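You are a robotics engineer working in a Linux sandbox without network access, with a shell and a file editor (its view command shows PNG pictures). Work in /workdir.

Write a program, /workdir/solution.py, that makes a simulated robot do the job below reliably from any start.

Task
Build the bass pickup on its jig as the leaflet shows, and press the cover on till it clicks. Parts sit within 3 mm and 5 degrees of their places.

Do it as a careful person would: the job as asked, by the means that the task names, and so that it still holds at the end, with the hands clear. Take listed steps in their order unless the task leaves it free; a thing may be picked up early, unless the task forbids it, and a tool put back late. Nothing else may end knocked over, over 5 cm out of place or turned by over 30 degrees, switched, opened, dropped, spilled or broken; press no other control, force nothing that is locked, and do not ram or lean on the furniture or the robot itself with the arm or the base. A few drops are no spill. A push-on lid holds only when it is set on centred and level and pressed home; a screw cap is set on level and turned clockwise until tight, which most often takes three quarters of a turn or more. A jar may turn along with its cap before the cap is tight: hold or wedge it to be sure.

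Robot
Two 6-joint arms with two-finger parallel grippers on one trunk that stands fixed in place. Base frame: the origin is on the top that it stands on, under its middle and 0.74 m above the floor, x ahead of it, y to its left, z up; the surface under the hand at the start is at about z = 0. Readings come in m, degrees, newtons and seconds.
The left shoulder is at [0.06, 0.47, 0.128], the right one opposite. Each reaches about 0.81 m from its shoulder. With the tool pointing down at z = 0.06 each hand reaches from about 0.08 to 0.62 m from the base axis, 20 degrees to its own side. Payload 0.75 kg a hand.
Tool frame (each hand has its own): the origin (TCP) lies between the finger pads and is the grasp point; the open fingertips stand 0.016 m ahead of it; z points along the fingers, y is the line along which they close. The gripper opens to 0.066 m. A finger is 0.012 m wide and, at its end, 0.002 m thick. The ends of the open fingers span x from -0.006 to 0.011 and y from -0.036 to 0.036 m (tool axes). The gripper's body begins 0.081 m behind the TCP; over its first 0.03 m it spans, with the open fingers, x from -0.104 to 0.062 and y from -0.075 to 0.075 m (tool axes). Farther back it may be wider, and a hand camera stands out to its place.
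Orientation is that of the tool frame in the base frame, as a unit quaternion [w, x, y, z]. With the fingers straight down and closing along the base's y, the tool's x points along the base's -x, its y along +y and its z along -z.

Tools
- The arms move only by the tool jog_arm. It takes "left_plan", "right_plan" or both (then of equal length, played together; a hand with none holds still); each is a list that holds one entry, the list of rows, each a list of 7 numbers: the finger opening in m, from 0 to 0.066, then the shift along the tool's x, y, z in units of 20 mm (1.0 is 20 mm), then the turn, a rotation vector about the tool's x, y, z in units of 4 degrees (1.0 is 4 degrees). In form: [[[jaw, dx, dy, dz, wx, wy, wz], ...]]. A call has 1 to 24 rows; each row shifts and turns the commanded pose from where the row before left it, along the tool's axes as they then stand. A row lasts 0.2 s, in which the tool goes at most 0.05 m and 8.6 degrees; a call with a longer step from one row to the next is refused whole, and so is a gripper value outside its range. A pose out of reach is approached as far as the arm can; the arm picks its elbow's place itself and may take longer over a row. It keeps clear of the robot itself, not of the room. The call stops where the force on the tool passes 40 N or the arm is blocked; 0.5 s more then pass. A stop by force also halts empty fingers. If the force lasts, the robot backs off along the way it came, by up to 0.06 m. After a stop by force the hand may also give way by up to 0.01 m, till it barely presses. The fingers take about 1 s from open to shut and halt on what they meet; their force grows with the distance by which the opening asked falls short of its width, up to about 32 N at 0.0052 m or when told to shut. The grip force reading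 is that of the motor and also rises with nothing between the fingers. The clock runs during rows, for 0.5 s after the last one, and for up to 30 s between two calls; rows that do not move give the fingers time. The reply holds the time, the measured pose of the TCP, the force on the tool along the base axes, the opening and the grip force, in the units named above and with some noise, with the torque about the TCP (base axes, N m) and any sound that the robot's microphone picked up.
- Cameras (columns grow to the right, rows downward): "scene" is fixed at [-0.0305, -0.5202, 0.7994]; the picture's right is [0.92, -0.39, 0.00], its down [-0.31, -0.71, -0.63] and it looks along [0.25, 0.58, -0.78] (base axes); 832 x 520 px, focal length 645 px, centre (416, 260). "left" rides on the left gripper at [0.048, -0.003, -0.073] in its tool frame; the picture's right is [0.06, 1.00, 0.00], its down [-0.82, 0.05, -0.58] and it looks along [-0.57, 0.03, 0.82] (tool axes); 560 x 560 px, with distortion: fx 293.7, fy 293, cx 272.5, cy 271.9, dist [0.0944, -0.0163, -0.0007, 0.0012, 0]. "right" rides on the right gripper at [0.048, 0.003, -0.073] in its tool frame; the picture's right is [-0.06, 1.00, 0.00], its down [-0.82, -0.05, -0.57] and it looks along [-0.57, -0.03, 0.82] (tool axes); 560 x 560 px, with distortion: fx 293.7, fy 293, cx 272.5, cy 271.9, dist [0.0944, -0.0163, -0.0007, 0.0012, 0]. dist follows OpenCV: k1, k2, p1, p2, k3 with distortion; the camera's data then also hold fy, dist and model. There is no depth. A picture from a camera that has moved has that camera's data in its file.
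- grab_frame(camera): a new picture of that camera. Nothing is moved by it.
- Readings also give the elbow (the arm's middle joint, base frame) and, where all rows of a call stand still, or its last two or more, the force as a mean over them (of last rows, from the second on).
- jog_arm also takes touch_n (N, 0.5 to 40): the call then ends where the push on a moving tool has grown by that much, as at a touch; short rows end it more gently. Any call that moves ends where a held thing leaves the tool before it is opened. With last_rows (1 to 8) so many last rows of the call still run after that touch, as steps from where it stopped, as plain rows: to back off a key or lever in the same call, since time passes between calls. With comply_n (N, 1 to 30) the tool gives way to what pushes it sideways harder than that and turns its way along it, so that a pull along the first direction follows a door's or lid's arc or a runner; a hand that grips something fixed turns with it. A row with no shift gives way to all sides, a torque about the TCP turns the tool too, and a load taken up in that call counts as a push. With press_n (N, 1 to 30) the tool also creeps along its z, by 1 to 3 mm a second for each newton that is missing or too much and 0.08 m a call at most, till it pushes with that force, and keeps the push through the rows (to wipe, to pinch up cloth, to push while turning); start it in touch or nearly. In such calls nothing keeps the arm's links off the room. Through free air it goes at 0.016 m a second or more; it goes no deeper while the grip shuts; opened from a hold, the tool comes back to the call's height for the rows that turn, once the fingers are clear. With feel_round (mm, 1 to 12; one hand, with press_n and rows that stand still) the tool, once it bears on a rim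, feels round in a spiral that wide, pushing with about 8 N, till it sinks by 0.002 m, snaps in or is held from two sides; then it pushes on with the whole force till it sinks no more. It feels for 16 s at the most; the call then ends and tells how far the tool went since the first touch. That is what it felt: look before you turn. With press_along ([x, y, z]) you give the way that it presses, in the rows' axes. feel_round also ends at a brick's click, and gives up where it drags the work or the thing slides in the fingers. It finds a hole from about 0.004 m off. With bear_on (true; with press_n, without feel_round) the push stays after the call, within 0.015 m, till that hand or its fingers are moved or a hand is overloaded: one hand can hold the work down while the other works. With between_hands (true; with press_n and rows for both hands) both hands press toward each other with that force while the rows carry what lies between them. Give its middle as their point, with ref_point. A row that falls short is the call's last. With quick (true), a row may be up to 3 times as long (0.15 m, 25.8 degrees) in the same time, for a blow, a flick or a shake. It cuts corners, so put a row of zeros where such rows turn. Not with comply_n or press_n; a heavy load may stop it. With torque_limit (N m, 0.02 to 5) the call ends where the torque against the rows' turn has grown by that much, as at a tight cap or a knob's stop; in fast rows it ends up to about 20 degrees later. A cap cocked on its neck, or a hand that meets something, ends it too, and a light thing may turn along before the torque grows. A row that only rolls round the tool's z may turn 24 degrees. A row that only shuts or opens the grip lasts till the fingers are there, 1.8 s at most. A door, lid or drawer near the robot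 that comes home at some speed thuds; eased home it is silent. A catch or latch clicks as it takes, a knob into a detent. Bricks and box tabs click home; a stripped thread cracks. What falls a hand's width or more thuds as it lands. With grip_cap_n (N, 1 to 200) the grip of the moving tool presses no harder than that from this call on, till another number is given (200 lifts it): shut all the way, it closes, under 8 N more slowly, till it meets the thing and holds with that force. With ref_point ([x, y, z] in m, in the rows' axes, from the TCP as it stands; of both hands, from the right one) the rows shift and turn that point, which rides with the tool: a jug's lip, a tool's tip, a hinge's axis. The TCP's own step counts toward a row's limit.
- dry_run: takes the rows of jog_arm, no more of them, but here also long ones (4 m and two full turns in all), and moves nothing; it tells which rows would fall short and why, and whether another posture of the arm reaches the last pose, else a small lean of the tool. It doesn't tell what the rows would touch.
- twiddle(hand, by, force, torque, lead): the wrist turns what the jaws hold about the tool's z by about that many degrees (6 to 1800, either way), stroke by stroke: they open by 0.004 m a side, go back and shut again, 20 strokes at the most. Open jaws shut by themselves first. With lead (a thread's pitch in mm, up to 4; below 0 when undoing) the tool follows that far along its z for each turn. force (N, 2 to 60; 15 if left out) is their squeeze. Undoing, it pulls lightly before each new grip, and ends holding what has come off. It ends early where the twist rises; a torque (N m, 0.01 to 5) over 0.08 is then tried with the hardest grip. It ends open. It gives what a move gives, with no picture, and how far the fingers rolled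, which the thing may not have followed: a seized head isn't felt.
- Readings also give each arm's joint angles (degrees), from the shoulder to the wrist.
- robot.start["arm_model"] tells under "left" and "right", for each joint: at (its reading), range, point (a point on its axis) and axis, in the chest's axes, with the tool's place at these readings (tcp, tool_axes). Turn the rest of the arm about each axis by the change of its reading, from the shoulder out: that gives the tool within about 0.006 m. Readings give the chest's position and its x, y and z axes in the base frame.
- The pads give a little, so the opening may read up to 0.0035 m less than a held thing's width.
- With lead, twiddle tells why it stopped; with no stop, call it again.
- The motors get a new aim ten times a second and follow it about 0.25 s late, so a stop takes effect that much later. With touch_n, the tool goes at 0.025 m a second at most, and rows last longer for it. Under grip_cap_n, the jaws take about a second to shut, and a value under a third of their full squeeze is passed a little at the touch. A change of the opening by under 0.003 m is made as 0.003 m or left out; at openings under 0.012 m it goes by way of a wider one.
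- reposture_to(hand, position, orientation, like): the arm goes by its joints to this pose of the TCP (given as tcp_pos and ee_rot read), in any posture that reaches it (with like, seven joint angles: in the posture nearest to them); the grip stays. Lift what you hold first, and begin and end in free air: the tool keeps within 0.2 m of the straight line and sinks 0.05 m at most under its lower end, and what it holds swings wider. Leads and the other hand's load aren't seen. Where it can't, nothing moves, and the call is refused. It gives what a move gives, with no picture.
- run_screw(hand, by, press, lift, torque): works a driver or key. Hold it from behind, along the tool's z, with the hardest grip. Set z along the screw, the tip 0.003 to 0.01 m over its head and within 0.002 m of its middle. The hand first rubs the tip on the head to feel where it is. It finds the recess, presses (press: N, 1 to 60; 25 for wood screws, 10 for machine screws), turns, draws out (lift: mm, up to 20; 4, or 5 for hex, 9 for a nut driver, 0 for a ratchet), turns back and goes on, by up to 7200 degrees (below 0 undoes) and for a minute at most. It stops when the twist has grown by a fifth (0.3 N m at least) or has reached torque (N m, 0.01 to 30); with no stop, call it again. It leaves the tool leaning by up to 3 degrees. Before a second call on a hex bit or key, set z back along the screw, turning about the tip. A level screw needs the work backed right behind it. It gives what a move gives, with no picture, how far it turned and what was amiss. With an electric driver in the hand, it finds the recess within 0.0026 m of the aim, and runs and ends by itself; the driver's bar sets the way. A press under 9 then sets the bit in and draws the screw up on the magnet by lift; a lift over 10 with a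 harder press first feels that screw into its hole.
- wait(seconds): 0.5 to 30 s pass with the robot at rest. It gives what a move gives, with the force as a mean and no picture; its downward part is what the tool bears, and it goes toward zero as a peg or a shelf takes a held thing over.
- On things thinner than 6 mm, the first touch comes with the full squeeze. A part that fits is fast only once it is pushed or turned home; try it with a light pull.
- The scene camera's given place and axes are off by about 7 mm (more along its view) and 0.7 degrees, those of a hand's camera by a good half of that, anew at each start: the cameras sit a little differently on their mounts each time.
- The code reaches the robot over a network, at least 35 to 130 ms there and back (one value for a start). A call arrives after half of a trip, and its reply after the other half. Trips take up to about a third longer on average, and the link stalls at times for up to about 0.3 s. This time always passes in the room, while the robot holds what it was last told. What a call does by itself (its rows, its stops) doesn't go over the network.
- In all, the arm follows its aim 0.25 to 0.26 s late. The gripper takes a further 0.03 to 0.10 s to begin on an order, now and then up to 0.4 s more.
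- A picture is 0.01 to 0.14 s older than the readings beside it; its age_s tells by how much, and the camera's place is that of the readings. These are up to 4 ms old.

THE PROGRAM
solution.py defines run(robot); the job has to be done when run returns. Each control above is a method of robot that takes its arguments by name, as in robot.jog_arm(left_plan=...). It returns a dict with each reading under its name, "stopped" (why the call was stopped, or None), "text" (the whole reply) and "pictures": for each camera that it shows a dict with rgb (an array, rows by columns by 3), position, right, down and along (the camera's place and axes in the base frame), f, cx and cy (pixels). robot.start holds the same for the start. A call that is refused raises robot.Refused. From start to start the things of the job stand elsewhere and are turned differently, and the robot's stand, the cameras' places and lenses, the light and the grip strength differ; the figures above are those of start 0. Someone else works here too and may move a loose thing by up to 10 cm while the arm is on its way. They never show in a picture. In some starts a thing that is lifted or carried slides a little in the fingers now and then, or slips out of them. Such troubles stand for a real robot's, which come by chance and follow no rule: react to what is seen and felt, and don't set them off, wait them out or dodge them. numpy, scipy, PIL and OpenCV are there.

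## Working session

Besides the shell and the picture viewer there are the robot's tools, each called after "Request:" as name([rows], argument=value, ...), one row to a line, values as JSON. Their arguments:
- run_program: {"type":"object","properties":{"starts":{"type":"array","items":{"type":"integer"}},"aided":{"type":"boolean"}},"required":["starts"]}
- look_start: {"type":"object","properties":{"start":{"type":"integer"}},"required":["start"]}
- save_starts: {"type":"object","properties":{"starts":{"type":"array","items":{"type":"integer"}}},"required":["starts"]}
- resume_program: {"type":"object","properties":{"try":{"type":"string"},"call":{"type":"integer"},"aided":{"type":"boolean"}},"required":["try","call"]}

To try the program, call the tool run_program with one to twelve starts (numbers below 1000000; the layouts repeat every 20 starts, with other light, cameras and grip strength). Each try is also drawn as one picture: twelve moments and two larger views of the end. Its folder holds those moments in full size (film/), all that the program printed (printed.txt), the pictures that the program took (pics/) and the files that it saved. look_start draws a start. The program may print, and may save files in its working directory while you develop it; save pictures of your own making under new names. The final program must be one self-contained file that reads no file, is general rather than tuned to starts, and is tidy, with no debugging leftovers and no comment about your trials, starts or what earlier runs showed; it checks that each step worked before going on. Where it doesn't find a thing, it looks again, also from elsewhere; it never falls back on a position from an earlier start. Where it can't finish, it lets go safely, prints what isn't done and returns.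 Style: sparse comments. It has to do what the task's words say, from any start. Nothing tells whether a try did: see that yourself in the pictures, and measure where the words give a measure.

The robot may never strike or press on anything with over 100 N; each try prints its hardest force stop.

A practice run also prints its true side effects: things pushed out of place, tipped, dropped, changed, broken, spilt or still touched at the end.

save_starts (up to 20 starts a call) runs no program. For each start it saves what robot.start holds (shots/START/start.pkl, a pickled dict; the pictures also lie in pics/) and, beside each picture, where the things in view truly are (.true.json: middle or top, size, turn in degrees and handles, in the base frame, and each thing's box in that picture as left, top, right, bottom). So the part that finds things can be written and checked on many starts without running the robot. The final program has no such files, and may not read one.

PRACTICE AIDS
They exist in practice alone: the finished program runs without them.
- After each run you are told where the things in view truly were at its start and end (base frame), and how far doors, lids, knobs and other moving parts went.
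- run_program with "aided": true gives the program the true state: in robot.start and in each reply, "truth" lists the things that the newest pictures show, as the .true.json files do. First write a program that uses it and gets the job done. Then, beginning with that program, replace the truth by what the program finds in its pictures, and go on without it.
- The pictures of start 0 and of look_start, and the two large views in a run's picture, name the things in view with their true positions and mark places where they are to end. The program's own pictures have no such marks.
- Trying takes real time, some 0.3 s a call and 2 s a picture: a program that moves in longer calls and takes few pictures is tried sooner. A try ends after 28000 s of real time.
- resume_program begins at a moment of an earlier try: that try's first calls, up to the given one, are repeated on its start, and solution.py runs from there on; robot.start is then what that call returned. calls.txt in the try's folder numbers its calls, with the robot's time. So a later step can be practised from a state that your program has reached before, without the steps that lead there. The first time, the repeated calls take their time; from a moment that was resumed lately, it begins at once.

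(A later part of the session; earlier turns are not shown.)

```bash
cd /workdir/dev; cat s_geo.py s_fit.py s_shapes.py
```

```text
import copy
import itertools

import cv2
import numpy as np
from scipy.spatial.transform import Rotation

UP = np.array([0.0, 0.0, 1.0])


def cross(a, b):
    a, b = np.asarray(a).T, np.asarray(b).T
    return np.array([a[1] * b[2] - a[2] * b[1], a[2] * b[0] - a[0] * b[2], a[0] * b[1] - a[1] * b[0]]).T


def turn(vec):
    return cv2.Rodrigues(np.asarray(vec, float))[0]


def rot(axis, degrees):
    return turn(np.eye(3)["xyz".index(axis)] * np.radians(degrees))


def rotvec(R):
    return Rotation.from_matrix(R).as_rotvec()


def pose(p=(0, 0, 0), R=None):
    T = np.eye(4)
    T[:3, 3] = p
    if R is not None:
        T[:3, :3] = R
    return T


def inv(T):
    return pose(-T[:3, :3].T @ T[:3, 3], T[:3, :3].T)


def apply(T, P):
    return np.asarray(P, float) @ T[:3, :3].T + T[:3, 3]


def nudge(T, d):
    """Shifts a pose and turns it about its own origin, along the outer axes."""
    return pose(T[:3, 3] + d[:3], turn(d[3:]) @ T[:3, :3])


def raised(T, height):
    return pose(T[:3, 3] + UP * height, T[:3, :3])


def gap(A, B):
    """The nudge that takes pose B to pose A."""
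    return np.r_[A[:3, 3] - B[:3, 3], rotvec(A[:3, :3] @ B[:3, :3].T)]


def unit(v):
    v = np.asarray(v, float)
    return v / np.maximum(np.linalg.norm(v, axis=-1, keepdims=True), 1e-12)


def spread(mm, degrees):
    """Information matrix of a pose known to so many mm and degrees."""
    s = np.r_[np.broadcast_to(mm, 3), np.radians(np.broadcast_to(degrees, 3))]
    return np.diag(1.0 / s ** 2)


def turned(info, R):
    """An information matrix given along the axes R, along the outer ones."""
    B = np.kron(np.eye(2), R)
    return B @ info @ B.T


def angle(a, b):
    return np.degrees(np.arccos(np.clip(np.dot(a, b), -1, 1)))
from s_geo import *
# ---- shapes

ANY, LIGHT, DARK = (0, 0, 0), (0.58, 0.58, 0.58), (-0.58, -0.58, -0.58)
RED, WARM, COOL = (0.6, -0.9, -0.5), (1.0, 0.0, -1.0), (-1.0, 0.0, 1.0)


class Shape:
    """Edge samples of a thing: point, inward normal of its outline, the two faces, inner colour."""

    def __init__(self, step=2.0, convex=False):
        self.step, self.convex, self.rows, self.boxes, self.rods = step, convex, [], [], []

    def add(self, P, T, A, B, tint, weight=1.0):
        n = len(P)
        cols = [np.broadcast_to(np.asarray(v, float), (n, 3)) for v in (P, T, A, B, tint)]
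        self.rows.append(np.hstack(cols + [np.full((n, 1), weight)]))
        self.data = np.vstack(self.rows)

    def line(self, a, b, A, B, tint=ANY, weight=1.0, count=None):
        a, b = np.array(a, float), np.array(b, float)
        n = count or max(1, round(np.linalg.norm(b - a) / self.step))
        self.add(a + np.outer((np.arange(n) + 0.5) / n, b - a), unit(b - a), A, B, tint, weight)

    def arc(self, c, r, start, sweep, cap, side, tint, weight=1.0, count=None):
        n = count or max(2, round(r * np.radians(abs(sweep)) / self.step))
        a = np.radians(start + sweep * (np.arange(n) + 0.5) / n)
        out = np.c_[np.cos(a), np.sin(a), 0 * a]
        self.add(np.array(c) + r * out, cross(UP, out), cap * UP, side * out, tint, weight)

    def rect(self, c, hx, hy, r=0.0, cap=1, side=1, tint=ANY, weight=1.0):
        c = np.array(c, float)
        for k in range(4):
            R = rot("z", 90 * k)
            u, v = (hx, hy) if k % 2 == 0 else (hy, hx)
            self.line(c + R @ [u, r - v, 0], c + R @ [u, v - r, 0], cap * UP, side * R[:, 0], tint, weight)
            if r:
                self.arc(c + R @ [u - r, v - r, 0], r, 90 * k, 90, cap, side, tint, weight)

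    def ring(self, c, r, count, cap=1, side=0, tint=ANY, weight=1.0):
        self.arc(c, r, 0, 360, cap, side, tint, weight, count)

    def solid(self, low, high):
        self.boxes.append((np.array(low, float), np.array(high, float)))

    def seen_from(self, eye):
        """Samples that face the eye, given in the thing's own frame."""
        rows = [self.data]
        for c, r, height, count in self.rods:
            flat = (eye - c) * [1, 1, 0]
            far = np.linalg.norm(flat)
            if far > 1.5 * r:
                for sign in (-1, 1):
                    n = turn(UP * sign * np.arccos(r / far)) @ unit(flat)
                    P = c + r * n + np.outer((np.arange(count) + 0.5) / count, UP * height)
                    rows.append(np.c_[P, np.tile(np.r_[UP, unit(flat), unit(flat), ANY, 1.0], (count, 1))])
        D = np.vstack(rows)
        ray = unit(eye - D[:, :3])
        facing = np.maximum((ray * D[:, 6:9]).sum(1), (ray * D[:, 9:12]).sum(1)) > 0.08
        return D[facing if self.convex else facing & ~self.hides(D[:, :3], eye)]

    def hides(self, P, eye, margin=-0.3):
        hidden = np.zeros(len(P), bool)
        d = eye - P
        d = np.where(np.abs(d) < 1e-9, 1e-9, d)
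        for low, high in self.boxes:
            a, b = (low - margin - P) / d, (high + margin - P) / d
            hidden |= np.maximum(np.minimum(a, b).max(1), 0) < np.minimum(np.maximum(a, b).min(1), 1)
        return hidden


# ---- pictures

class View:
    """A picture with its distortion taken out. T is the camera's pose in the board frame."""

    def __init__(self, pic):
        rgb = np.asarray(pic["rgb"], np.uint8)
        self.f, self.c = float(pic["f"]), np.array([pic["cx"], pic["cy"]], float)
        self.free = np.full(rgb.shape[:2], 255, np.uint8)
        if pic.get("dist") is not None:
            K = np.array([[self.f, 0, self.c[0]], [0, pic.get("fy", self.f), self.c[1]], [0, 0, 1]])
            flat = np.array([[self.f, 0, self.c[0]], [0, self.f, self.c[1]], [0, 0, 1]])
            maps = cv2.initUndistortRectifyMap(K, np.array(pic["dist"], float), None, flat, rgb.shape[1::-1], cv2.CV_32FC1)
            rgb = cv2.remap(rgb, *maps, cv2.INTER_CUBIC, borderMode=cv2.BORDER_REPLICATE)
            self.free = cv2.remap(self.free, *maps, cv2.INTER_NEAREST)
        self.free = cv2.erode(self.free, np.ones((5, 5), np.uint8), borderValue=0)
        self.rgb = rgb
        self.img = cv2.GaussianBlur(rgb.astype(np.float32), (0, 0), 0.6)
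        u, _, v = np.linalg.svd(np.array([pic["right"], pic["down"], pic["along"]], float).T)
        self.read = pose(np.array(pic["position"]) * 1000.0, u @ v)
        self.T = self.read.copy()

    def pixels(self, C):
        return C[..., :2] / np.maximum(C[..., 2:], 1e-3) * self.f + self.c

    def project(self, P):
        return self.pixels(apply(inv(self.T), P))

    def rays(self, uv):
        uv = np.asarray(uv, float)
        return np.concatenate([(uv - self.c) / self.f, np.ones(uv.shape[:-1] + (1,))], -1) @ self.T[:3, :3].T

    def on_plane(self, uv, z):
        d = self.rays(uv)
        return self.T[:3, 3] + d * ((z - self.T[2, 3]) / np.minimum(d[..., 2:], -1e-3))

    def sample(self, image, uv):
        uv = np.asarray(uv, np.float32)
        return cv2.remap(image, uv[..., 0], uv[..., 1], cv2.INTER_LINEAR)

    def clear(self, uv):
        u, v = np.moveaxis(np.clip(np.nan_to_num(uv) + 0.5, 0, np.array(self.free.shape[::-1]) - 1).astype(int), -1, 0)
        return self.free[v, u] > 0


class Edges:
    """The picture's edges found across the outline of a shape at pose T."""

    def __init__(self, view, shape, T, reach, blockers=()):
        eye = view.T[:3, 3]
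        D = shape.seen_from(apply(inv(T), eye))
        P = apply(T, D[:, :3])
        keep = apply(inv(view.T), P)[:, 2] > 15
        for other, at in blockers:
            keep &= ~other.hides(apply(inv(at), P), apply(inv(at), eye), 0.7)
        uv = view.project(P)
        keep &= view.clear(uv)
        D, P, uv = D[keep], P[keep], uv[keep]
        self.count, self.local, self.uv = len(D), D[:, :3], uv
        if not self.count:
            return
        along = unit(view.project(P + 0.1 * D[:, 3:6] @ T[:3, :3].T) - uv)
        self.n = n = np.c_[along[:, 1], -along[:, 0]]
        C = apply(inv(view.T), P)
        g = view.f / C[:, 2:] * np.c_[n, -(n * C[:, :2]).sum(1) / C[:, 2]] @ view.T[:3, :3].T
        self.J = np.c_[g, cross(P - T[:3, 3], g)]
        stride = max(1.0, reach / 16)
        s = np.arange(-np.ceil(reach / stride) - 2, np.ceil(reach / stride) + 2.1) * stride
        grid = uv[:, None] + s[None, :, None] * n[:, None]
        img = view.img if stride < 1.5 else cv2.GaussianBlur(view.img, (0, 0), stride / 2)
        colour = sum(view.sample(img, grid + k * along[:, None]) for k in (-1.5, 0, 1.5)) / 3
        step = (colour[:, 2:] - colour[:, :-2]) / 2
        tint = D[:, 12:15]
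        power = np.where(tint.any(1)[:, None], (step * tint[:, None]).sum(2), np.linalg.norm(step, axis=2))
        a, b, c = power[:, :-2], power[:, 1:-1], power[:, 2:]
        peak = (b > a) & (b >= c) & view.clear(grid[:, 2:-2])
        level = 2.0 + 0.02 * colour[:, 2:-2].mean(2)
        strength = np.where(peak, np.maximum(b, 0) ** 2 / (b ** 2 + level ** 2), 0)
        strength *= np.clip(b / np.maximum(power.max(1, keepdims=True), 1e-3) * 2.0, 0.3, 1)
        where = s[2:-2] + stride * 0.5 * (a - c) / np.minimum(a - 2 * b + c, -1e-6)
        best = np.argsort(-strength, 1)[:, :4]
        self.strength = np.take_along_axis(strength, best, 1)
        self.offset = np.clip(np.take_along_axis(where, best, 1), -99, 99)
        self.weight = D[:, 15]

    def match(self, d, sigma):
        """Weight and mean offset of the edges that agree with the nudge d."""
        r = self.offset - (self.J @ d)[:, None]
        w = self.strength * np.exp(-0.5 * (r / sigma) ** 2)
        total = w.sum(1)
        return total / (total + 0.15) * self.weight, (w * self.offset).sum(1) / (total + 1e-12)

    def agreement(self, sigma=1.0):
        return (self.strength * np.exp(-0.5 * (self.offset / sigma) ** 2)).max(1)


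class Fit:
    def __init__(self, T, info, score, count):
        self.T, self.info, self.score, self.count = T, info, score, count


def fit(views, shape, T, prior, reach=8.0, blockers=(), start=None):
    """Pose of a shape from its edges in one or more views, held near T by the prior."""
    views = views if isinstance(views, list) else [views]
    now = T if start is None else start
    while True:
        found = [e for e in (Edges(v, shape, now, reach, blockers) for v in views) if e.count]
        if not found:
            return Fit(T, np.zeros((6, 6)), 0.0, 0)
        d, pull = np.zeros(6), gap(T, now)
        for sigma in np.geomspace(max(reach * 0.6, 1.0), max(reach * 0.22, 0.6), 7):
            info, b = np.zeros((6, 6)), np.zeros(6)
            for e in found:
                w, offset = e.match(d, sigma)
                Jw = e.J * (w / (2.0 * sigma ** 2))[:, None]
                info += Jw.T @ e.J
                b += Jw.T @ offset
            d = np.linalg.solve(info + prior, b + prior @ pull)
        now = nudge(now, d)
        if reach <= 2.5:
            break
        reach = max(reach * 0.55, 2.5)
    found = [e for e in (Edges(v, shape, now, 3.0, blockers) for v in views) if e.count]
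    weight = sum(e.weight.sum() for e in found)
    score = sum(e.agreement() @ e.weight for e in found) / max(weight, 1e-6)
    return Fit(now, info, score, sum(e.count for e in found))
from s_fit import *
# ---- the things of the job, in mm: each has its length along y and its foot at z = 0

BOARD_TOP, JIG_TOP, REST_TOP = 13.0, 31.0, 21.0
FLOOR, LEDGE, PIN_TOP = 1.9, 6.65, 12.9
ROWS, HOLES = (11.53, -11.53), (-28.5, -9.5, 9.5, 28.5)
RACK_HOLES = np.array([(x, -189.25 + 36.03 * k) for x in (-46.86, -2.74) for k in (-1.5, -0.5, 0.5, 1.5)])
LEAFLET_PLACE = pose((183, 0, 4.5), rot("y", 29))
RESTS = {"baseplate": (-44.9, 205.4, REST_TOP), "magnet": (30.6, 205.4, REST_TOP)}


def stripe_shape():
    s = Shape(3.0)
    s.rect((-37.4, 0, 31.75), 4.58, 70.25, side=0, tint=RED)
    return s


def board_shape():
    s = stripe_shape()
    s.rect((0, 0, JIG_TOP - 0.25), 44.48, 74.58)
    s.solid((-44.5, -74.5, BOARD_TOP), (44.5, 74.5, JIG_TOP - 0.25))
    s.step = 5.0
    s.rect((25.35, 0, BOARD_TOP - 0.4), 115, 280, tint=WARM)
    s.rect((25.35, 0, BOARD_TOP), 110.35, 275.5, side=0, tint=COOL)
    s.solid((-89.6, -280, 0), (140.3, 280, BOARD_TOP - 0.4))
    s.step = 4.0
    s.rect((-24.8, -189.25, 20.55), 38.12, 71.3, 5.5)
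    s.solid((-62, -259, BOARD_TOP), (12, -120, 20.55))
    for x, y in RACK_HOLES:
        s.ring((x, y, 20.55), 5.12, 10, tint=DARK)
    return s


def pins_shape():
    s = Shape()
    for y in (-51.1, 51.1):
        s.ring((0, y, JIG_TOP + 7.0), 1.83, 10)
        s.rods.append((np.array([0, y, JIG_TOP + 0.5]), 1.83, 5.5, 5))
    return s


def plate_shape():
    s = Shape(1.5)
    s.solid((-22.5, -43.3, 0), (22.5, 43.3, FLOOR))
    s.solid((-6, -55, 0), (6, 55, FLOOR))
    for i in (-1, 1):
        s.rect((0, i * 39.35, LEDGE), 22.48, 4.0)
        s.solid((-22.5, i * 39.35 - 4, 0), (22.5, i * 39.35 + 4, LEDGE))
        s.solid((i * 21.55 - 0.9, -36, 0), (i * 21.55 + 0.9, 36, LEDGE))
        for x, z, face in ((22.48, 6.9, UP), (20.6, 6.9, UP), (22.48, 0, (i, 0, 0))):
            s.line((i * x, -35.3, z), (i * x, 35.3, z), face, face, count=24)
        s.ring((0, i * 51.15, FLOOR), 2.28, 12)
        s.line((-1.6, i * 56.1, FLOOR), (1.6, i * 56.1, FLOOR), UP, UP, count=4)
        for j in (-1, 1):
            s.line((j * 6, i * 43.4, FLOOR), (j * 6, i * 51.7, FLOOR), UP, UP, count=6)
            s.arc((j * 1.6, i * 51.7, FLOOR), 4.4, np.degrees(np.arctan2(i, j)) - 45, 90, 1, 0, ANY, count=4)
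            s.rods.append((np.array([j * ROWS[0], i * 38.07, LEDGE + 0.5]), 1.2, 4.8, 4))
            s.ring((j * ROWS[0], i * 38.07, PIN_TOP - 0.6), 1.2, 8)
    return s


def magnet_shape():
    s = Shape(1.5)
    s.rect((0, 0, 4.75), 5.47, 34.05)
    s.solid((-5.4, -34, 0), (5.4, 34, 4.75))
    return s


def coil_shape(faces):
    s = Shape(1.5)
    s.solid((-10, -36, 0), (10, 36, 12.3))
    s.solid((-6, -41, 0), (6, 41, 12.3))
    for cap in faces:
        z = 6.15 + 6.15 * cap
        s.rect((0, 0, z), 10.92, 42.05, 7.6, cap)
        for y in HOLES:
            s.ring((0, y, z), 4.98, 20, cap, tint=-cap * np.array(LIGHT))
        for y in (-38.03, 38.03):
            s.ring((0, y, z), 1.52, 10, cap, tint=-cap * np.array(LIGHT))
    return s


def pole_shape(aloft):
    """A pole's sides mirror what it stands on, so they show well only aloft."""
    s = Shape(convex=True)
    s.solid((-4.2, -4.2, 0), (4.2, 4.2, 20))
    for cap in (-1, 1):
        s.ring((0, 0, 10 + 10 * cap), 3.9, 20, cap)
        s.ring((0, 0, 10 + 9.15 * cap), 4.75, 24, cap, 1 if aloft else 0)
    if aloft:
        s.rods.append((np.array([0, 0, 1.0]), 4.75, 18.0, 14))
    return s


class LyingPole(Shape):
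    """A pole with its y up. What shows of it is the band that mirrors the room above."""

    def seen_from(self, eye):
        band, middle = Shape(1.2), 90 - np.degrees(np.arctan2(eye[0], eye[1])) / 2
        for side, ends in ((-1, (18.5, 1.5)), (1, (1.5, 18.5))):
            out = rot("z", middle - 43 * side)[:, 0]
            band.line(*(4.75 * out + UP * z for z in ends[::-1]), out, out, LIGHT)
            band.arc(UP * (10 + 9.6 * side), 4.4, middle - 40, 80, side, 1, ANY, count=8)
        return band.data


def cover_shape():
    s = Shape(2.0)
    s.rect((0, 0, 19.2), 25.5, 46.5, 4.5)
    s.rect((0, 0, 0), 25.5, 46.5, 4.5, cap=-1, tint=DARK)
    s.solid((-24.5, -45.5, 0), (24.5, 45.5, 19.2))
    for x in ROWS:
        for y in HOLES:
            s.ring((x, y, 19.2), 5.6, 16)
    return s


def leaflet_shape():
    """The leaflet's front face, with z up its slope."""
    s = Shape(6.0)
    corners = [(0, 210, 200), (0, 210, 0), (0, -210, 0), (0, -210, 200)]
    for a, b in zip(corners, corners[1:]):
        s.line(a, b, (-1, 0, 0), (-1, 0, 0), LIGHT)
    s.solid((1, -212, 0), (3, 212, 285))
    return s


STRIPE, BOARD, JIG_PINS, PLATE, MAGNET = stripe_shape(), board_shape(), pins_shape(), plate_shape(), magnet_shape()
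COIL, WHOLE_COIL, POLE, WHOLE_POLE = coil_shape([1]), coil_shape([1, -1]), pole_shape(False), pole_shape(True)
COVER, LEAFLET, LYING_POLE = cover_shape(), leaflet_shape(), LyingPole()
LYING_POLE.boxes = POLE.boxes

# ---- the fingers, in the tool frame

TIP = np.array([3.8, 0.0, 16.0])
FINGER = np.array([(8.72, 0, 16), (-1.13, 0, 16), (-28.7, 7.7, -60), (-28.7, 60, -60), (19.9, 26.5, -40), (8.72, 2, 16)])
KNUCKLE = np.array([(25, 8, -41), (25, 70, -41), (-28.7, 90, -60), (-28.7, 9, -60)])


def finger(points, side, opening):
    return (points + [0, opening / 2 - 0.07, 0]) * [1, side, 1]


def fingers_shape(opening):
    s = Shape()
    for side in (-1, 1):
        P = finger(FINGER, side, opening)
        for i, j, begin, end, count in ((0, 1, 0.15, 0.85, 10), (1, 2, 0.03, 0.85, 25), (4, 5, 0.27, 0.96, 20)):
            a, b = (P[i] + (P[j] - P[i]) * t for t in (begin, end)[::side])
            s.line(a, b, -UP, -UP, DARK, count=count)
    return s
```

```bash
cd /workdir/dev; cat s_job.py
```

```text
from s_find import *
# ---- the job

COVER_FOOT = 1.5
SEATS = [("baseplate", 0, 0, 0), ("magnet", 0, 0, FLOOR)] + [("coil", x, 0, LEDGE) for x in ROWS[::-1]]
SEATS += [("pole", x, y, FLOOR) for x in ROWS for y in HOLES] + [("cover", 0, 0, COVER_FOOT)]
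SEATS = [Part(kind, pose((x, y, JIG_TOP + z))) for kind, x, y, z in SEATS]
SURVEY = {"left": [(20, 20, 0), (-60, 80, 25), (100, 110, -15), (-50, 230, 0), (90, 260, -15)],
          "right": [(20, -20, 0), (100, -110, 15), (-70, -110, -25), (-70, -220, 0), (100, -240, 15), (-60, -320, 0), (70, -340, -15)]}
SPOTS = [(x, y) for y in (135, -135) for x in (60, 100)] + [(95, -60), (95, 60), (95, 0), (10, 135), (90, -200), (90, 200)]
SCENERY = [((-55, -55, 0), (55, 55, 70)), ((-80, 365, 0), (165, 575, 40)), ((-80, -575, 0), (165, -365, 40))]


class Lost(Trouble):
    """A part is not where it was thought to be."""

    def __init__(self, part):
        super().__init__("the %s is not where it should be" % part.kind)
        self.part = part


def likeliest(part, T, like):
    """Of the poses in which the part looks as at T, the one turned least from another pose."""
    return max(likenesses(part, T), key=lambda other: np.trace(other[:3, :3].T @ like[:3, :3]))


def misfit(part, seat):
    """How far a part is from a seat: aside and above in mm, and turned in degrees."""
    d, R = part.centre - seat.centre, likeliest(part, part.T, seat.T)[:3, :3]
    return np.hypot(*d[:2]), d[2], max(angle(R[:, k], np.eye(3)[k]) for k in ((2,) if part.kind == "pole" else (1, 2)))


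def sits(part, seat):
    aside, above, turned = misfit(part, seat)
    above = max(above - 3, min(above, 0)) if part.kind == "cover" else above
    return part.kind == seat.kind and aside < 2.2 and abs(above) < 1.5 and turned < (6 if part.kind == "pole" else 3)


class Job:
    def __init__(self, robot):
        self.robot, self.arms = robot, [Arm(robot, side) for side in ("left", "right")]
        self.parts, self.leaflet, self.trunk, self.shunned = [], LEAFLET_PLACE, None, []
        self.held = self.hold = self.grasped = None

    def occupant(self, seat):
        return next((part for part in self.parts if part.kind == seat.kind and sits(part, seat)), None)

    def loose(self):
        return [part for part in self.parts if not any(sits(part, seat) for seat in SEATS if seat.kind == part.kind)]

    def room(self, but=None):
        return Room([part for part in self.parts if part not in (but, self.held)], self.leaflet, self.trunk)

    # ---- planning

    def seat_goals(self, part, seat):
        return [(0.0, T, ENTRY[part.kind][1]) for T in likenesses(part, seat.T)]

    def spot_goals(self, part, upright):
        """Free places on the board where a part may be put down, upright or as it lies."""
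        room, (F, half), goals = self.room(part), part.stance(), []
        lie = pose() if upright else inv(F) @ part.T
        ring = np.array([rot("z", a)[:, 0] * (half[1] + 22) * k for a in range(0, 360, 15) for k in (0.3, 0.65, 1)])
        free = [spot for spot in SPOTS if room.beside(ring + [*spot, BOARD_TOP + 2], 0) > 0 and np.linalg.norm(spot - part.centre[:2]) > 15]
        for spot in sorted(free, key=lambda spot: np.linalg.norm(spot - part.centre[:2]))[:3]:
            for yaw in range(0, 360, 30):
                T = pose((*spot, BOARD_TOP), rot("z", yaw)) @ lie
                goals += [(0.0, T @ flip, 0.5) for flip in ([pose(), pose(UP * 20, rot("x", 180))] if part.kind == "pole" else [pose()])]
        return goals

    def choose(self, seat):
        """The next move toward filling a seat: the part, the plan, and the goals that it serves."""
        busy = min(self.arms, key=lambda arm: arm.parked).chain.shoulder[1]
        loose = sorted(self.loose(), key=lambda part: np.linalg.norm(part.centre - [40, busy / 4, 0]))
        wanted = [part for part in loose if part.kind == seat.kind]
        near = [part for part in loose if any(0 < np.linalg.norm(part.centre - other.centre) < 75 for other in wanted)]
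        direct = [(part, self.seat_goals(part, seat)) for part in wanted if part.upright]
        closer = [(part, self.spot_goals(part, True)) for part in wanted if part.upright and not part.staged]
        erect = [(part, self.spot_goals(part, True)) for part in wanted if not part.upright and part.kind == "pole"]
        relaid = [(part, self.spot_goals(part, False)) for part in wanted if not part.upright]
        aside = [(part, self.spot_goals(part, part.upright)) for part in near]
        for ways, limit in ((direct, 4.0), (closer, 10), (direct, 14), (erect, 8), (relaid, 14), (aside, 10)):
            best = None
            for part, goals in ways:
                plan = plan_move(self.arms, self.room(part), part, goals, self.shunned, best[1].cost - 1.0 if best else limit)
                best = (part, plan, goals) if plan else best
            if best:
                return best
        raise Trouble("no %s can be taken" % seat.kind)

    # ---- getting about and looking

    def go(self, arm, T, jaw=None):
        """Takes a hand to a pose, over everything that stands about."""
        for other in self.arms:
            if other is not arm and not other.parked:
                self.park(other)
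        room, start, path = self.room(), arm.pose, []
        hanging = [(3.8, y * arm.jaw / 2, 16) for y in (-1, 1)]
        if self.held:
            hanging += list(apply(self.hold, self.held.half * list(itertools.product((-1, 1), (-1.3, 1.3), (0, 2)))))
        if np.linalg.norm(gap(T, start) * [1, 1, 0, 60, 60, 60]) > 8 or not arm.synced:
            ends = [raised(P, max(0, room.top + 14 - apply(P, hanging)[:, 2].min())) for P in (start, T)]
            if not arm.synced:
                arm.move(ends[0], mm=12, free=False)
                arm.sync()
            for back, up in ((0, 0), (0, 35), (-35, 35), (0, 90), (-70, 70)):
                path = [nudge(P, np.r_[back, 0, up, 0, 0, 0]) for P in ends]
                if self.passable(arm, room, ends[0], *path, ends[1]):
                    break
            path = [P for P, Q in zip([ends[0], *path, ends[1]], [start, ends[0], path[0], path[1]]) if np.linalg.norm(gap(P, Q)) > 2e-3]
            path = path[:-1] if path and np.allclose(path[-1], T) else path
        arm.parked = False
        arm.move(*path, T, mm=25 if self.held else 35)
        if jaw is not None and jaw != arm.jaw:
            arm.grip(jaw)

    def passable(self, arm, room, *poses):
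        corners = [arm.joints_for(T) for T in poses]
        return all(q is not None for q in corners) and all(
            room.clearance(arm.cal.model(q)[0], arm.jaw) > 3 for a, b in zip(corners, corners[1:]) if (a != b).any() for q in arm.route(a, b)[:-1])

    def park(self, arm):
        at = arm.chain.shoulder * [1, 0.9, 0] + [260, 0, 230] + arm.cal.x[:3]
        self.go(arm, hand_at(at, outward(arm, at)))
        arm.parked = True

    def look(self, arm, tries=1):
        if self.held:
            self.held.T = arm.pose @ self.hold
        return arm.look(blockers(self.parts)[1:], tries)

    def find_jig(self, arm):
        """Finds the board by the jig's red stripe, and returns views of the arm's side of it."""
        side = np.sign(arm.chain.shoulder[1])
        for x, y, heading in ((205, 10, 90), (200, 70, 90), (260, 40, 110), (200, -40, 80), (260, 140, 50)):
            arm.cal, arm.offset, arm.parked = Calibration(arm.chain, np.zeros(3)), np.zeros(6), False
            arm.move(raised(arm.pose, 20), hand_at((x, y * side, 200), -heading * side))
            view, best = arm.picture(), (0.65, None, None)
            arm.find_fingers(view)
            arm.mask_fingers(view)
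            view.T = arm.pose @ arm.mount
            for middle in stripe_places(view):
                arm.cal = Calibration(arm.chain, np.r_[-middle - [37.4, 0], 0])
                score = arm.locate(view, shape=STRIPE) and arm.locate(view, tries=16)
                best = max(best, (score, arm.cal, arm.offset), key=lambda option: option[0])
                if score > 0.8:
                    break
            if best[1]:
                _, arm.cal, arm.offset = best
                self.trunk = arm.cal.x[:2].copy()
                views = self.survey(arm, SURVEY[arm.side][:2])
                if all(view.located > 0.6 for view in views):
                    return views + self.survey(arm, SURVEY[arm.side][2:])
        raise Trouble("the jig was not found")

    def survey(self, arm, targets):
        views = []
        for x, y, twist in targets:
            T = viewpoint(arm, self.room(), (x, y, BOARD_TOP), 150, twist)[1]
            if T is not None:
                self.go(arm, T, 66)
                views.append(self.look(arm, 4))
        return views

    def take_stock(self, views, levels, low=(-230, -420), high=(300, 350)):
        """Adds the parts that these views show to the list."""
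        for kind, place in RESTS.items():
            if all(part.kind != kind for part in self.parts):
                part = Part(kind, pose(place))
                if self.confirm(views, part, 10.0):
                    self.parts.append(part)
        trunk = pose(np.r_[self.trunk, 0])
        scenery = [(self.leaflet, *LEAFLET.boxes[0])] + [(trunk, *box) for box in SCENERY]
        for part in sorted(detect(views, self.parts, scenery, low, high, levels), key=lambda part: -part.score):
            if part.score > 0.6 or sum(other.kind == part.kind for other in self.parts) < COUNTS[part.kind]:
                part.lay(part.T)
                self.parts.append(part)
        log("STOCK", [(p.kind, np.round(p.centre).astype(int).tolist(), "" if p.upright else "lying", round(float(p.score), 2)) for p in self.loose()])  #DBG

    def confirm(self, views, part, reach=6.0):
        """Measures a part where it is thought to be, and tells whether it is there."""
        found = measure(views, part, blockers(self.parts, part), reach)
        seen = Part(part.kind, found.T)
        log("  see", part.kind, found.score, found.count, gap(found.T, part.T) * DEG)  #DBG
        if found.score < 0.5 or not colour_fits(best_views(views, seen.centre), seen):
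            return False
        part.lay(found.T)
        part.score = found.score
        return True

    def search(self, round_about=None):
        """Looks for missing parts near a point, or everywhere from new places."""
        shift = np.random.default_rng(len(self.shunned) + self.troubles).uniform(-30, 30, 3)
        if round_about is None:
            views = [view for arm in sorted(self.arms, key=lambda arm: arm.parked) for view in self.survey(arm, SURVEY[arm.side] + shift)]
            self.parts = [part for part in self.parts if part not in self.loose() or self.confirm(views, part)]
            self.take_stock(views, LEVELS)
        else:
            x, y = round_about[:2]
            arm = min(self.arms, key=lambda arm: arm.parked + viewpoint(arm, self.room(), (x, y, BOARD_TOP), 150)[0])
            views = self.survey(arm, [(x + dx, y + dy, shift[2]) for dx, dy in ((0, 0), (50, 50), (-50, 50), (-50, -50), (50, -50))])
            self.take_stock(views, LEVELS, (x - 140, y - 140), (x + 140, y + 140))

    # ---- handling a part

    def take(self, part, plan):
        """Grips a part, unless a closer look shows that the plan no longer suits it."""
        arm, planned = plan.arm, part.T
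        tool = part.T @ inv(plan.hold)
        over = max(T[2, 3] for T, _, _ in part.blocks()) + 5 - apply(tool, TIP)[2]
        for height in (HOVER, min(over, 20)):
            self.go(arm, raised(part.T @ inv(plan.hold), height), 66 if height == HOVER else None)
            if not self.confirm([self.look(arm)], part, 12.0 if height == HOVER else 8.0):
                raise Lost(part)
            if np.linalg.norm(gap(part.T, planned) * [1, 1, 1, 45, 45, 45]) > 4:
                return False
            if height == HOVER:
                arm.grip(plan.opening)
        tool, shallow = part.T @ inv(plan.hold), over < 11
        self.shunned.append((arm.side, tool))
        arm.move(tool, mm=6)
        arm.settle(tool, 1.2, 0.6 if shallow else 1.0, 8)
        miss = apply(inv(arm.pose), apply(tool, TIP)) - TIP
        tilt = rotvec(arm.pose[:3, :3].T @ tool[:3, :3])[1]
        arm.grip(0)
        log("  grip", part.kind, arm.width, miss)  #DBG
        if not -3.8 < arm.width - 2 * part.stance()[1][0] < 2.5:
            raise Lost(part)
        self.held, self.hold = part, pose(TIP + miss * [1, 0, 1], turn([0, tilt, 0])) @ pose(-TIP) @ plan.hold
        self.grasped = self.hold
        arm.move(raised(tool, 8), mm=6, rest=0, free=False)
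        return True

    def watch(self, arm):
        """Looks at the held part and measures how it sits in the fingers."""
        part, view = self.held, self.look(arm)
        if arm.width < 2 * part.stance()[1][0] - 4.5:
            raise Trouble("the %s slipped out" % part.kind)
        bare, shape, tool = copy.copy(view), part.shape, arm.pose
        if part.kind == "pole":
            bare.free, shape = view.whole, WHOLE_POLE
        best = first = fit(bare, shape, tool @ self.grasped, turned(spread([0.8, 0.4, 0.25], [2, 2, 1]), tool[:3, :3]), 6)
        if first.score < 0.75:
            for x, z, pitch in ((0, 0, 0), (0, 4, 0), (0, -4, 0), (4, 0, 0), (-4, 0, 0), (0, 0, 10), (0, 0, -10), (0, 0, 22), (0, 0, -22)):
                start = tool @ pose(TIP + [x, 0, z], rot("y", pitch)) @ pose(-TIP) @ self.hold
                found = fit(bare, shape, start, turned(spread([4, 0.7, 4], [4, 10, 2]), tool[:3, :3]), 10)
                best = found if found.score > max(best.score, first.score + 0.08) else best
        log("  held", part.kind, first.score, best.score, best.count, gap(inv(tool) @ best.T, self.grasped) * DEG)  #DBG
        note_item(view, shape, best.T)  #DBG
        if best.score > 0.45:
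            self.hold, part.T = inv(tool) @ best.T, best.T
            self.grasped = self.grasped if best is first else self.hold
        return view

    def seat_shift(self, view, seat):
        """How the part that bears a seat stands off its own place."""
        bearers = [other for other in SEATS[:SEATS.index(seat)] if other.kind == "baseplate" or other.kind == "coil" and seat.kind == "pole"]
        if not bearers:
            return pose()
        place = min(bearers, key=lambda other: abs(other.T[0, 3] - seat.T[0, 3]))
        bearer = self.occupant(place)
        found = fit(view, bearer.shape, bearer.T, spread([0.5, 0.5, 0.2], [0.15, 0.15, 0.4]), 4, blockers(self.parts, bearer))
        note_item(view, bearer.shape, found.T)  #DBG
        d = gap(likeliest(bearer, found.T if found.score > 0.5 else bearer.T, place.T), place.T)
        log("  bearer", found.score, found.count, d * DEG)  #DBG
        return nudge(place.T, d * [1, 1, 1, 0, 0, 1]) @ inv(place.T)

    def lower(self, arm, goal, stop, enough):
        """Lowers the held part toward its goal, and steers it to the middle where it catches."""
        tool, steer, caught = goal @ inv(self.hold), np.zeros(2), 0
        d = gap(arm.pose @ self.hold, goal)
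        while d[2] > stop + 0.9 and caught < 5:
            before, level = d[2], max(d[2] - (3.0 if caught else 4.5), stop - 0.4 - 0.7 * caught)
            arm.move(nudge(tool, np.r_[steer, level, 0, 0, 0]), mm=2.5, rest=0, free=False)
            d = gap(arm.pose @ self.hold, goal)
            log("  lower", d * DEG, steer, arm.reply[arm.side + "_force"])  #DBG
            if before - d[2] < 0.8 and d[2] < enough:
                break
            if d[2] >= enough and (before - d[2] < 0.8 or d[2] - level > 2.2):
                caught += 1
                steer -= unit(d[:2]) * 1.2
        if steer.any() and d[2] < enough:
            arm.move(raised(tool, d[2]), mm=2.5, rest=0, free=False)
        return d[2] < enough

    def put(self, arm, goals, seat=None):
        """Sets the held part down on a seat or a free place and lets go. Returns where it should lie."""
        part, shift = self.held, pose()
        entry, highest = ENTRY[part.kind] if seat else (2.0, 0.5)
        goals = [(cost, T, top + 1.2) for cost, T, top in goals]
        goal = landing(arm, self.room(), part, self.hold, goals)[1]
        if goal is None:
            raise Trouble("the %s can't be set down as it is held" % part.kind)
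        self.go(arm, raised(goal @ inv(self.hold), entry + 16))
        self.watch(arm)
        for attempt, aside in enumerate(((0, 0), (0, 0), (0.9, 0), (-0.9, 0), (0, 0.9), (0, -0.9))):
            _, goal, stop = landing(arm, self.room(), part, self.hold, [(cost + 2 * (T is not goal), T, top) for cost, T, top in goals])
            if goal is None:
                raise Trouble("the %s can't be set down as it is held" % part.kind)
            self.go(arm, raised(shift @ goal @ inv(self.hold), entry + 4.5))
            view = self.watch(arm)
            shift = self.seat_shift(view, seat) if seat else shift
            aim = nudge(shift @ goal, np.r_[aside, 0, 0, 0, 0])
            feet = apply(self.hold, [(0, y * (part.half[1] - 4), 0) for y in (-1, 1)] if part.upright else [(0, 0, 0)])
            arm.settle(raised(aim @ inv(self.hold), entry + 2), 0.6 if seat else 2.0, 1.5, 6, feet)
            enough = min(max(stop + 1.5, highest), entry - 1.2) if seat else stop + 1.5
            if self.lower(arm, aim, stop, enough):
                self.watch(arm)
                d = gap(arm.pose @ self.hold, aim)
                log("  before release", d * DEG)  #DBG
                if d[2] < enough + 0.5 and (np.hypot(*d[:2]) < 2.5 or not seat):
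                    break
        else:
            raise Trouble("the %s would not go in" % part.kind)
        arm.grip(2 * part.stance()[1][0] + 7)
        self.held = None
        part.lay(shift @ goal if seat else raised(part.T, -d[2]))

    def withdraw(self, arm):
        tool = arm.pose
        arm.move(raised(tool, 12), raised(tool, HOVER - 4), mm=12, free=False)
        arm.grip(66)

    def inspect(self, arm, part, seated):
        """Measures how far down a part has gone at its seat."""
        view, others = self.look(arm), blockers(self.parts, part)
        prior = spread(*{"pole": ([0.3, 0.3, 1], 1), "magnet": ([0.6, 1.2, 0.15], [2, 1, 1])}.get(part.kind, ([0.5, 0.5, 1], [3, 3, 1])))
        fits = [fit(view, part.shape, raised(seated, z), prior, 6, others) for z in np.arange(0, ENTRY[part.kind][0], 2.5)]
        found = max(fits, key=lambda found: found.score + 0.08 * (found is fits[0]))
        log("  inspect", np.array([f.score for f in fits]), np.array([f.T[2, 3] - seated[2, 3] for f in fits]))  #DBG
        log("  inspect", part.kind, found.score, found.count, gap(found.T, seated) * DEG)  #DBG
        note_item(view, part.shape, found.T)  #DBG
        if found.score < 0.55 or not colour_fits([view], Part(part.kind, found.T)):
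            raise Lost(part)
        part.T, part.score = found.T, found.score

    def press(self, part, force, along=0.0):
        """Presses straight down on a part with shut fingers. Returns the arm and what was heard."""
        point, options = apply(part.T, (0, along, 2 * part.half[2])), []
        for arm, heading, pitch, roll in itertools.product(self.arms, (90, 270), (0, -8, 8, -16, 16), (0, -5, 5, -10, 10, -16, 16)):
            T = hand_at(point, heading, pitch, roll)
            options.append((np.hypot(pitch, roll) / 5 + arm.parked + twisted(arm, T) + strain(arm, T), arm, T))
        _, arm, T = min(options, key=lambda option: option[0])
        if np.linalg.norm(gap(T, arm.pose)[3:]) > 0.3:
            self.go(arm, raised(T, HOVER), 66)
            self.look(arm)
        self.go(arm, raised(T, 14), 0)
        arm.settle(raised(T, 3), 1.0, 1.5)
        arm.send([arm.command] * 14, press_n=force, press_along=(-T[2, :3]).tolist())
        heard = arm.reply["text"]
        log("  press", gap(arm.pose, T) * DEG, arm.reply[arm.side + "_force"])  #DBG
        arm.command, arm.synced = arm.command_for(arm.q, arm.q), False
        self.go(arm, raised(T, HOVER - 4), 66)
        return arm, heard

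    def topple(self, arm, part, face):
        """Pushes a coil that stands on its edge over with one finger, so that this face comes up."""
        way, F = -face * unit(part.T[:3, 2] * [1, 1, 0]), part.stance()[0]
        tool = arm.pose
        arm.grip(66)
        arm.move(nudge(tool, np.r_[way * 40, 0, 0, 0]), mm=4, free=False)
        part.T = pose(F[:3, 3] + way * 17, F[:3, :3])
        self.withdraw(arm)

    # ---- the steps

    def advance(self, seat):
        """Makes one move toward filling a seat."""
        if all(part.kind != seat.kind for part in self.loose()):
            self.search()
            raise Trouble("a %s was missing" % seat.kind)
        part, plan, goals = self.choose(seat)
        arm, final = plan.arm, sits(Part(part.kind, plan.goal), seat)
        log("PLAN", SEATS.index(seat), part.kind, part.centre, arm.side, plan.cost, "to", plan.goal[:3, 3], "hold", np.degrees(rotvec(plan.hold[:3, :3] @ DOWN)))  #DBG
        face = np.sign(part.T[:2, 2] @ (part.centre[:2] - [25, 0]))
        if not self.take(part, plan):
            return
        self.put(arm, goals, seat if final else None)
        part.staged, goal = True, part.T
        if part.kind == "coil" and not part.upright:
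            self.topple(arm, part, face)
        else:
            self.withdraw(arm)
        if final:
            self.inspect(arm, part, goal)
            if not sits(part, seat) and misfit(part, seat)[0] < 2.5:
                self.inspect(self.press(part, 5)[0], part, goal)
        if final and not sits(part, seat):
            raise Trouble("the %s does not sit right" % part.kind)
        if not final and not self.confirm([self.look(arm)], part, 16.0):
            raise Lost(part)
        self.shunned.pop()

    def recover(self, trouble):
        """Frees the hands after a step that went wrong, and looks for what has gone astray."""
        arm, missing = min(self.arms, key=lambda arm: arm.parked), getattr(trouble, "part", None)
        if self.held and arm.width > 2 * self.held.stance()[1][0] - 4.5:
            self.put(arm, self.spot_goals(self.held, self.held.upright))
        elif self.held:
            missing, self.held.T, self.held = self.held, arm.pose @ self.hold, None
        elif arm.jaw == 0:
            arm.grip(min(arm.width + 12, 66))
        self.withdraw(arm)
        if missing:
            self.parts.remove(missing)
            self.search(missing.centre)

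    def begin(self):
        for arm in self.arms:
            arm.find_fingers(View(self.robot.start["pictures"][arm.side]))
            arm.sync()
        views = []
        for idle, arm in (self.arms, self.arms[::-1]):
            at = idle.chain.shoulder * [1, 0.9, 0] + [260, 0, 230] + idle.cal.x[:3]
            idle.move(raised(idle.pose, 20), hand_at(at, outward(idle, at)))
            idle.parked = True
            views += self.find_jig(arm)
        self.leaflet = find_leaflet(views)
        self.take_stock(views, LEVELS[:2])

    def work(self):
        self.troubles = 0
        self.begin()
        trouble = None
        while self.troubles < 3:
            seat = next((seat for seat in SEATS if not self.occupant(seat)), None)
            if seat is None:
                break
            try:
                if trouble:
                    self.recover(trouble)
                    trouble = None
                    continue
                self.advance(seat)
            except Trouble as error:
                trouble, self.troubles = error, self.troubles + 1
                print(error)
                log("TROUBLE", error)  #DBG
        cover = self.occupant(SEATS[-1])
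        if cover:
            for force, along in ((15, 0), (30, 0)):
                arm, heard = self.press(cover, force, along)
                self.inspect(arm, cover, likeliest(cover, SEATS[-1].T, cover.T))
        for arm in self.arms:
            if not arm.parked:
                self.park(arm)


def run(robot):
    try:  #DBG
        Job(robot).work()
    finally:  #DBG
        dump()  #DBG
```

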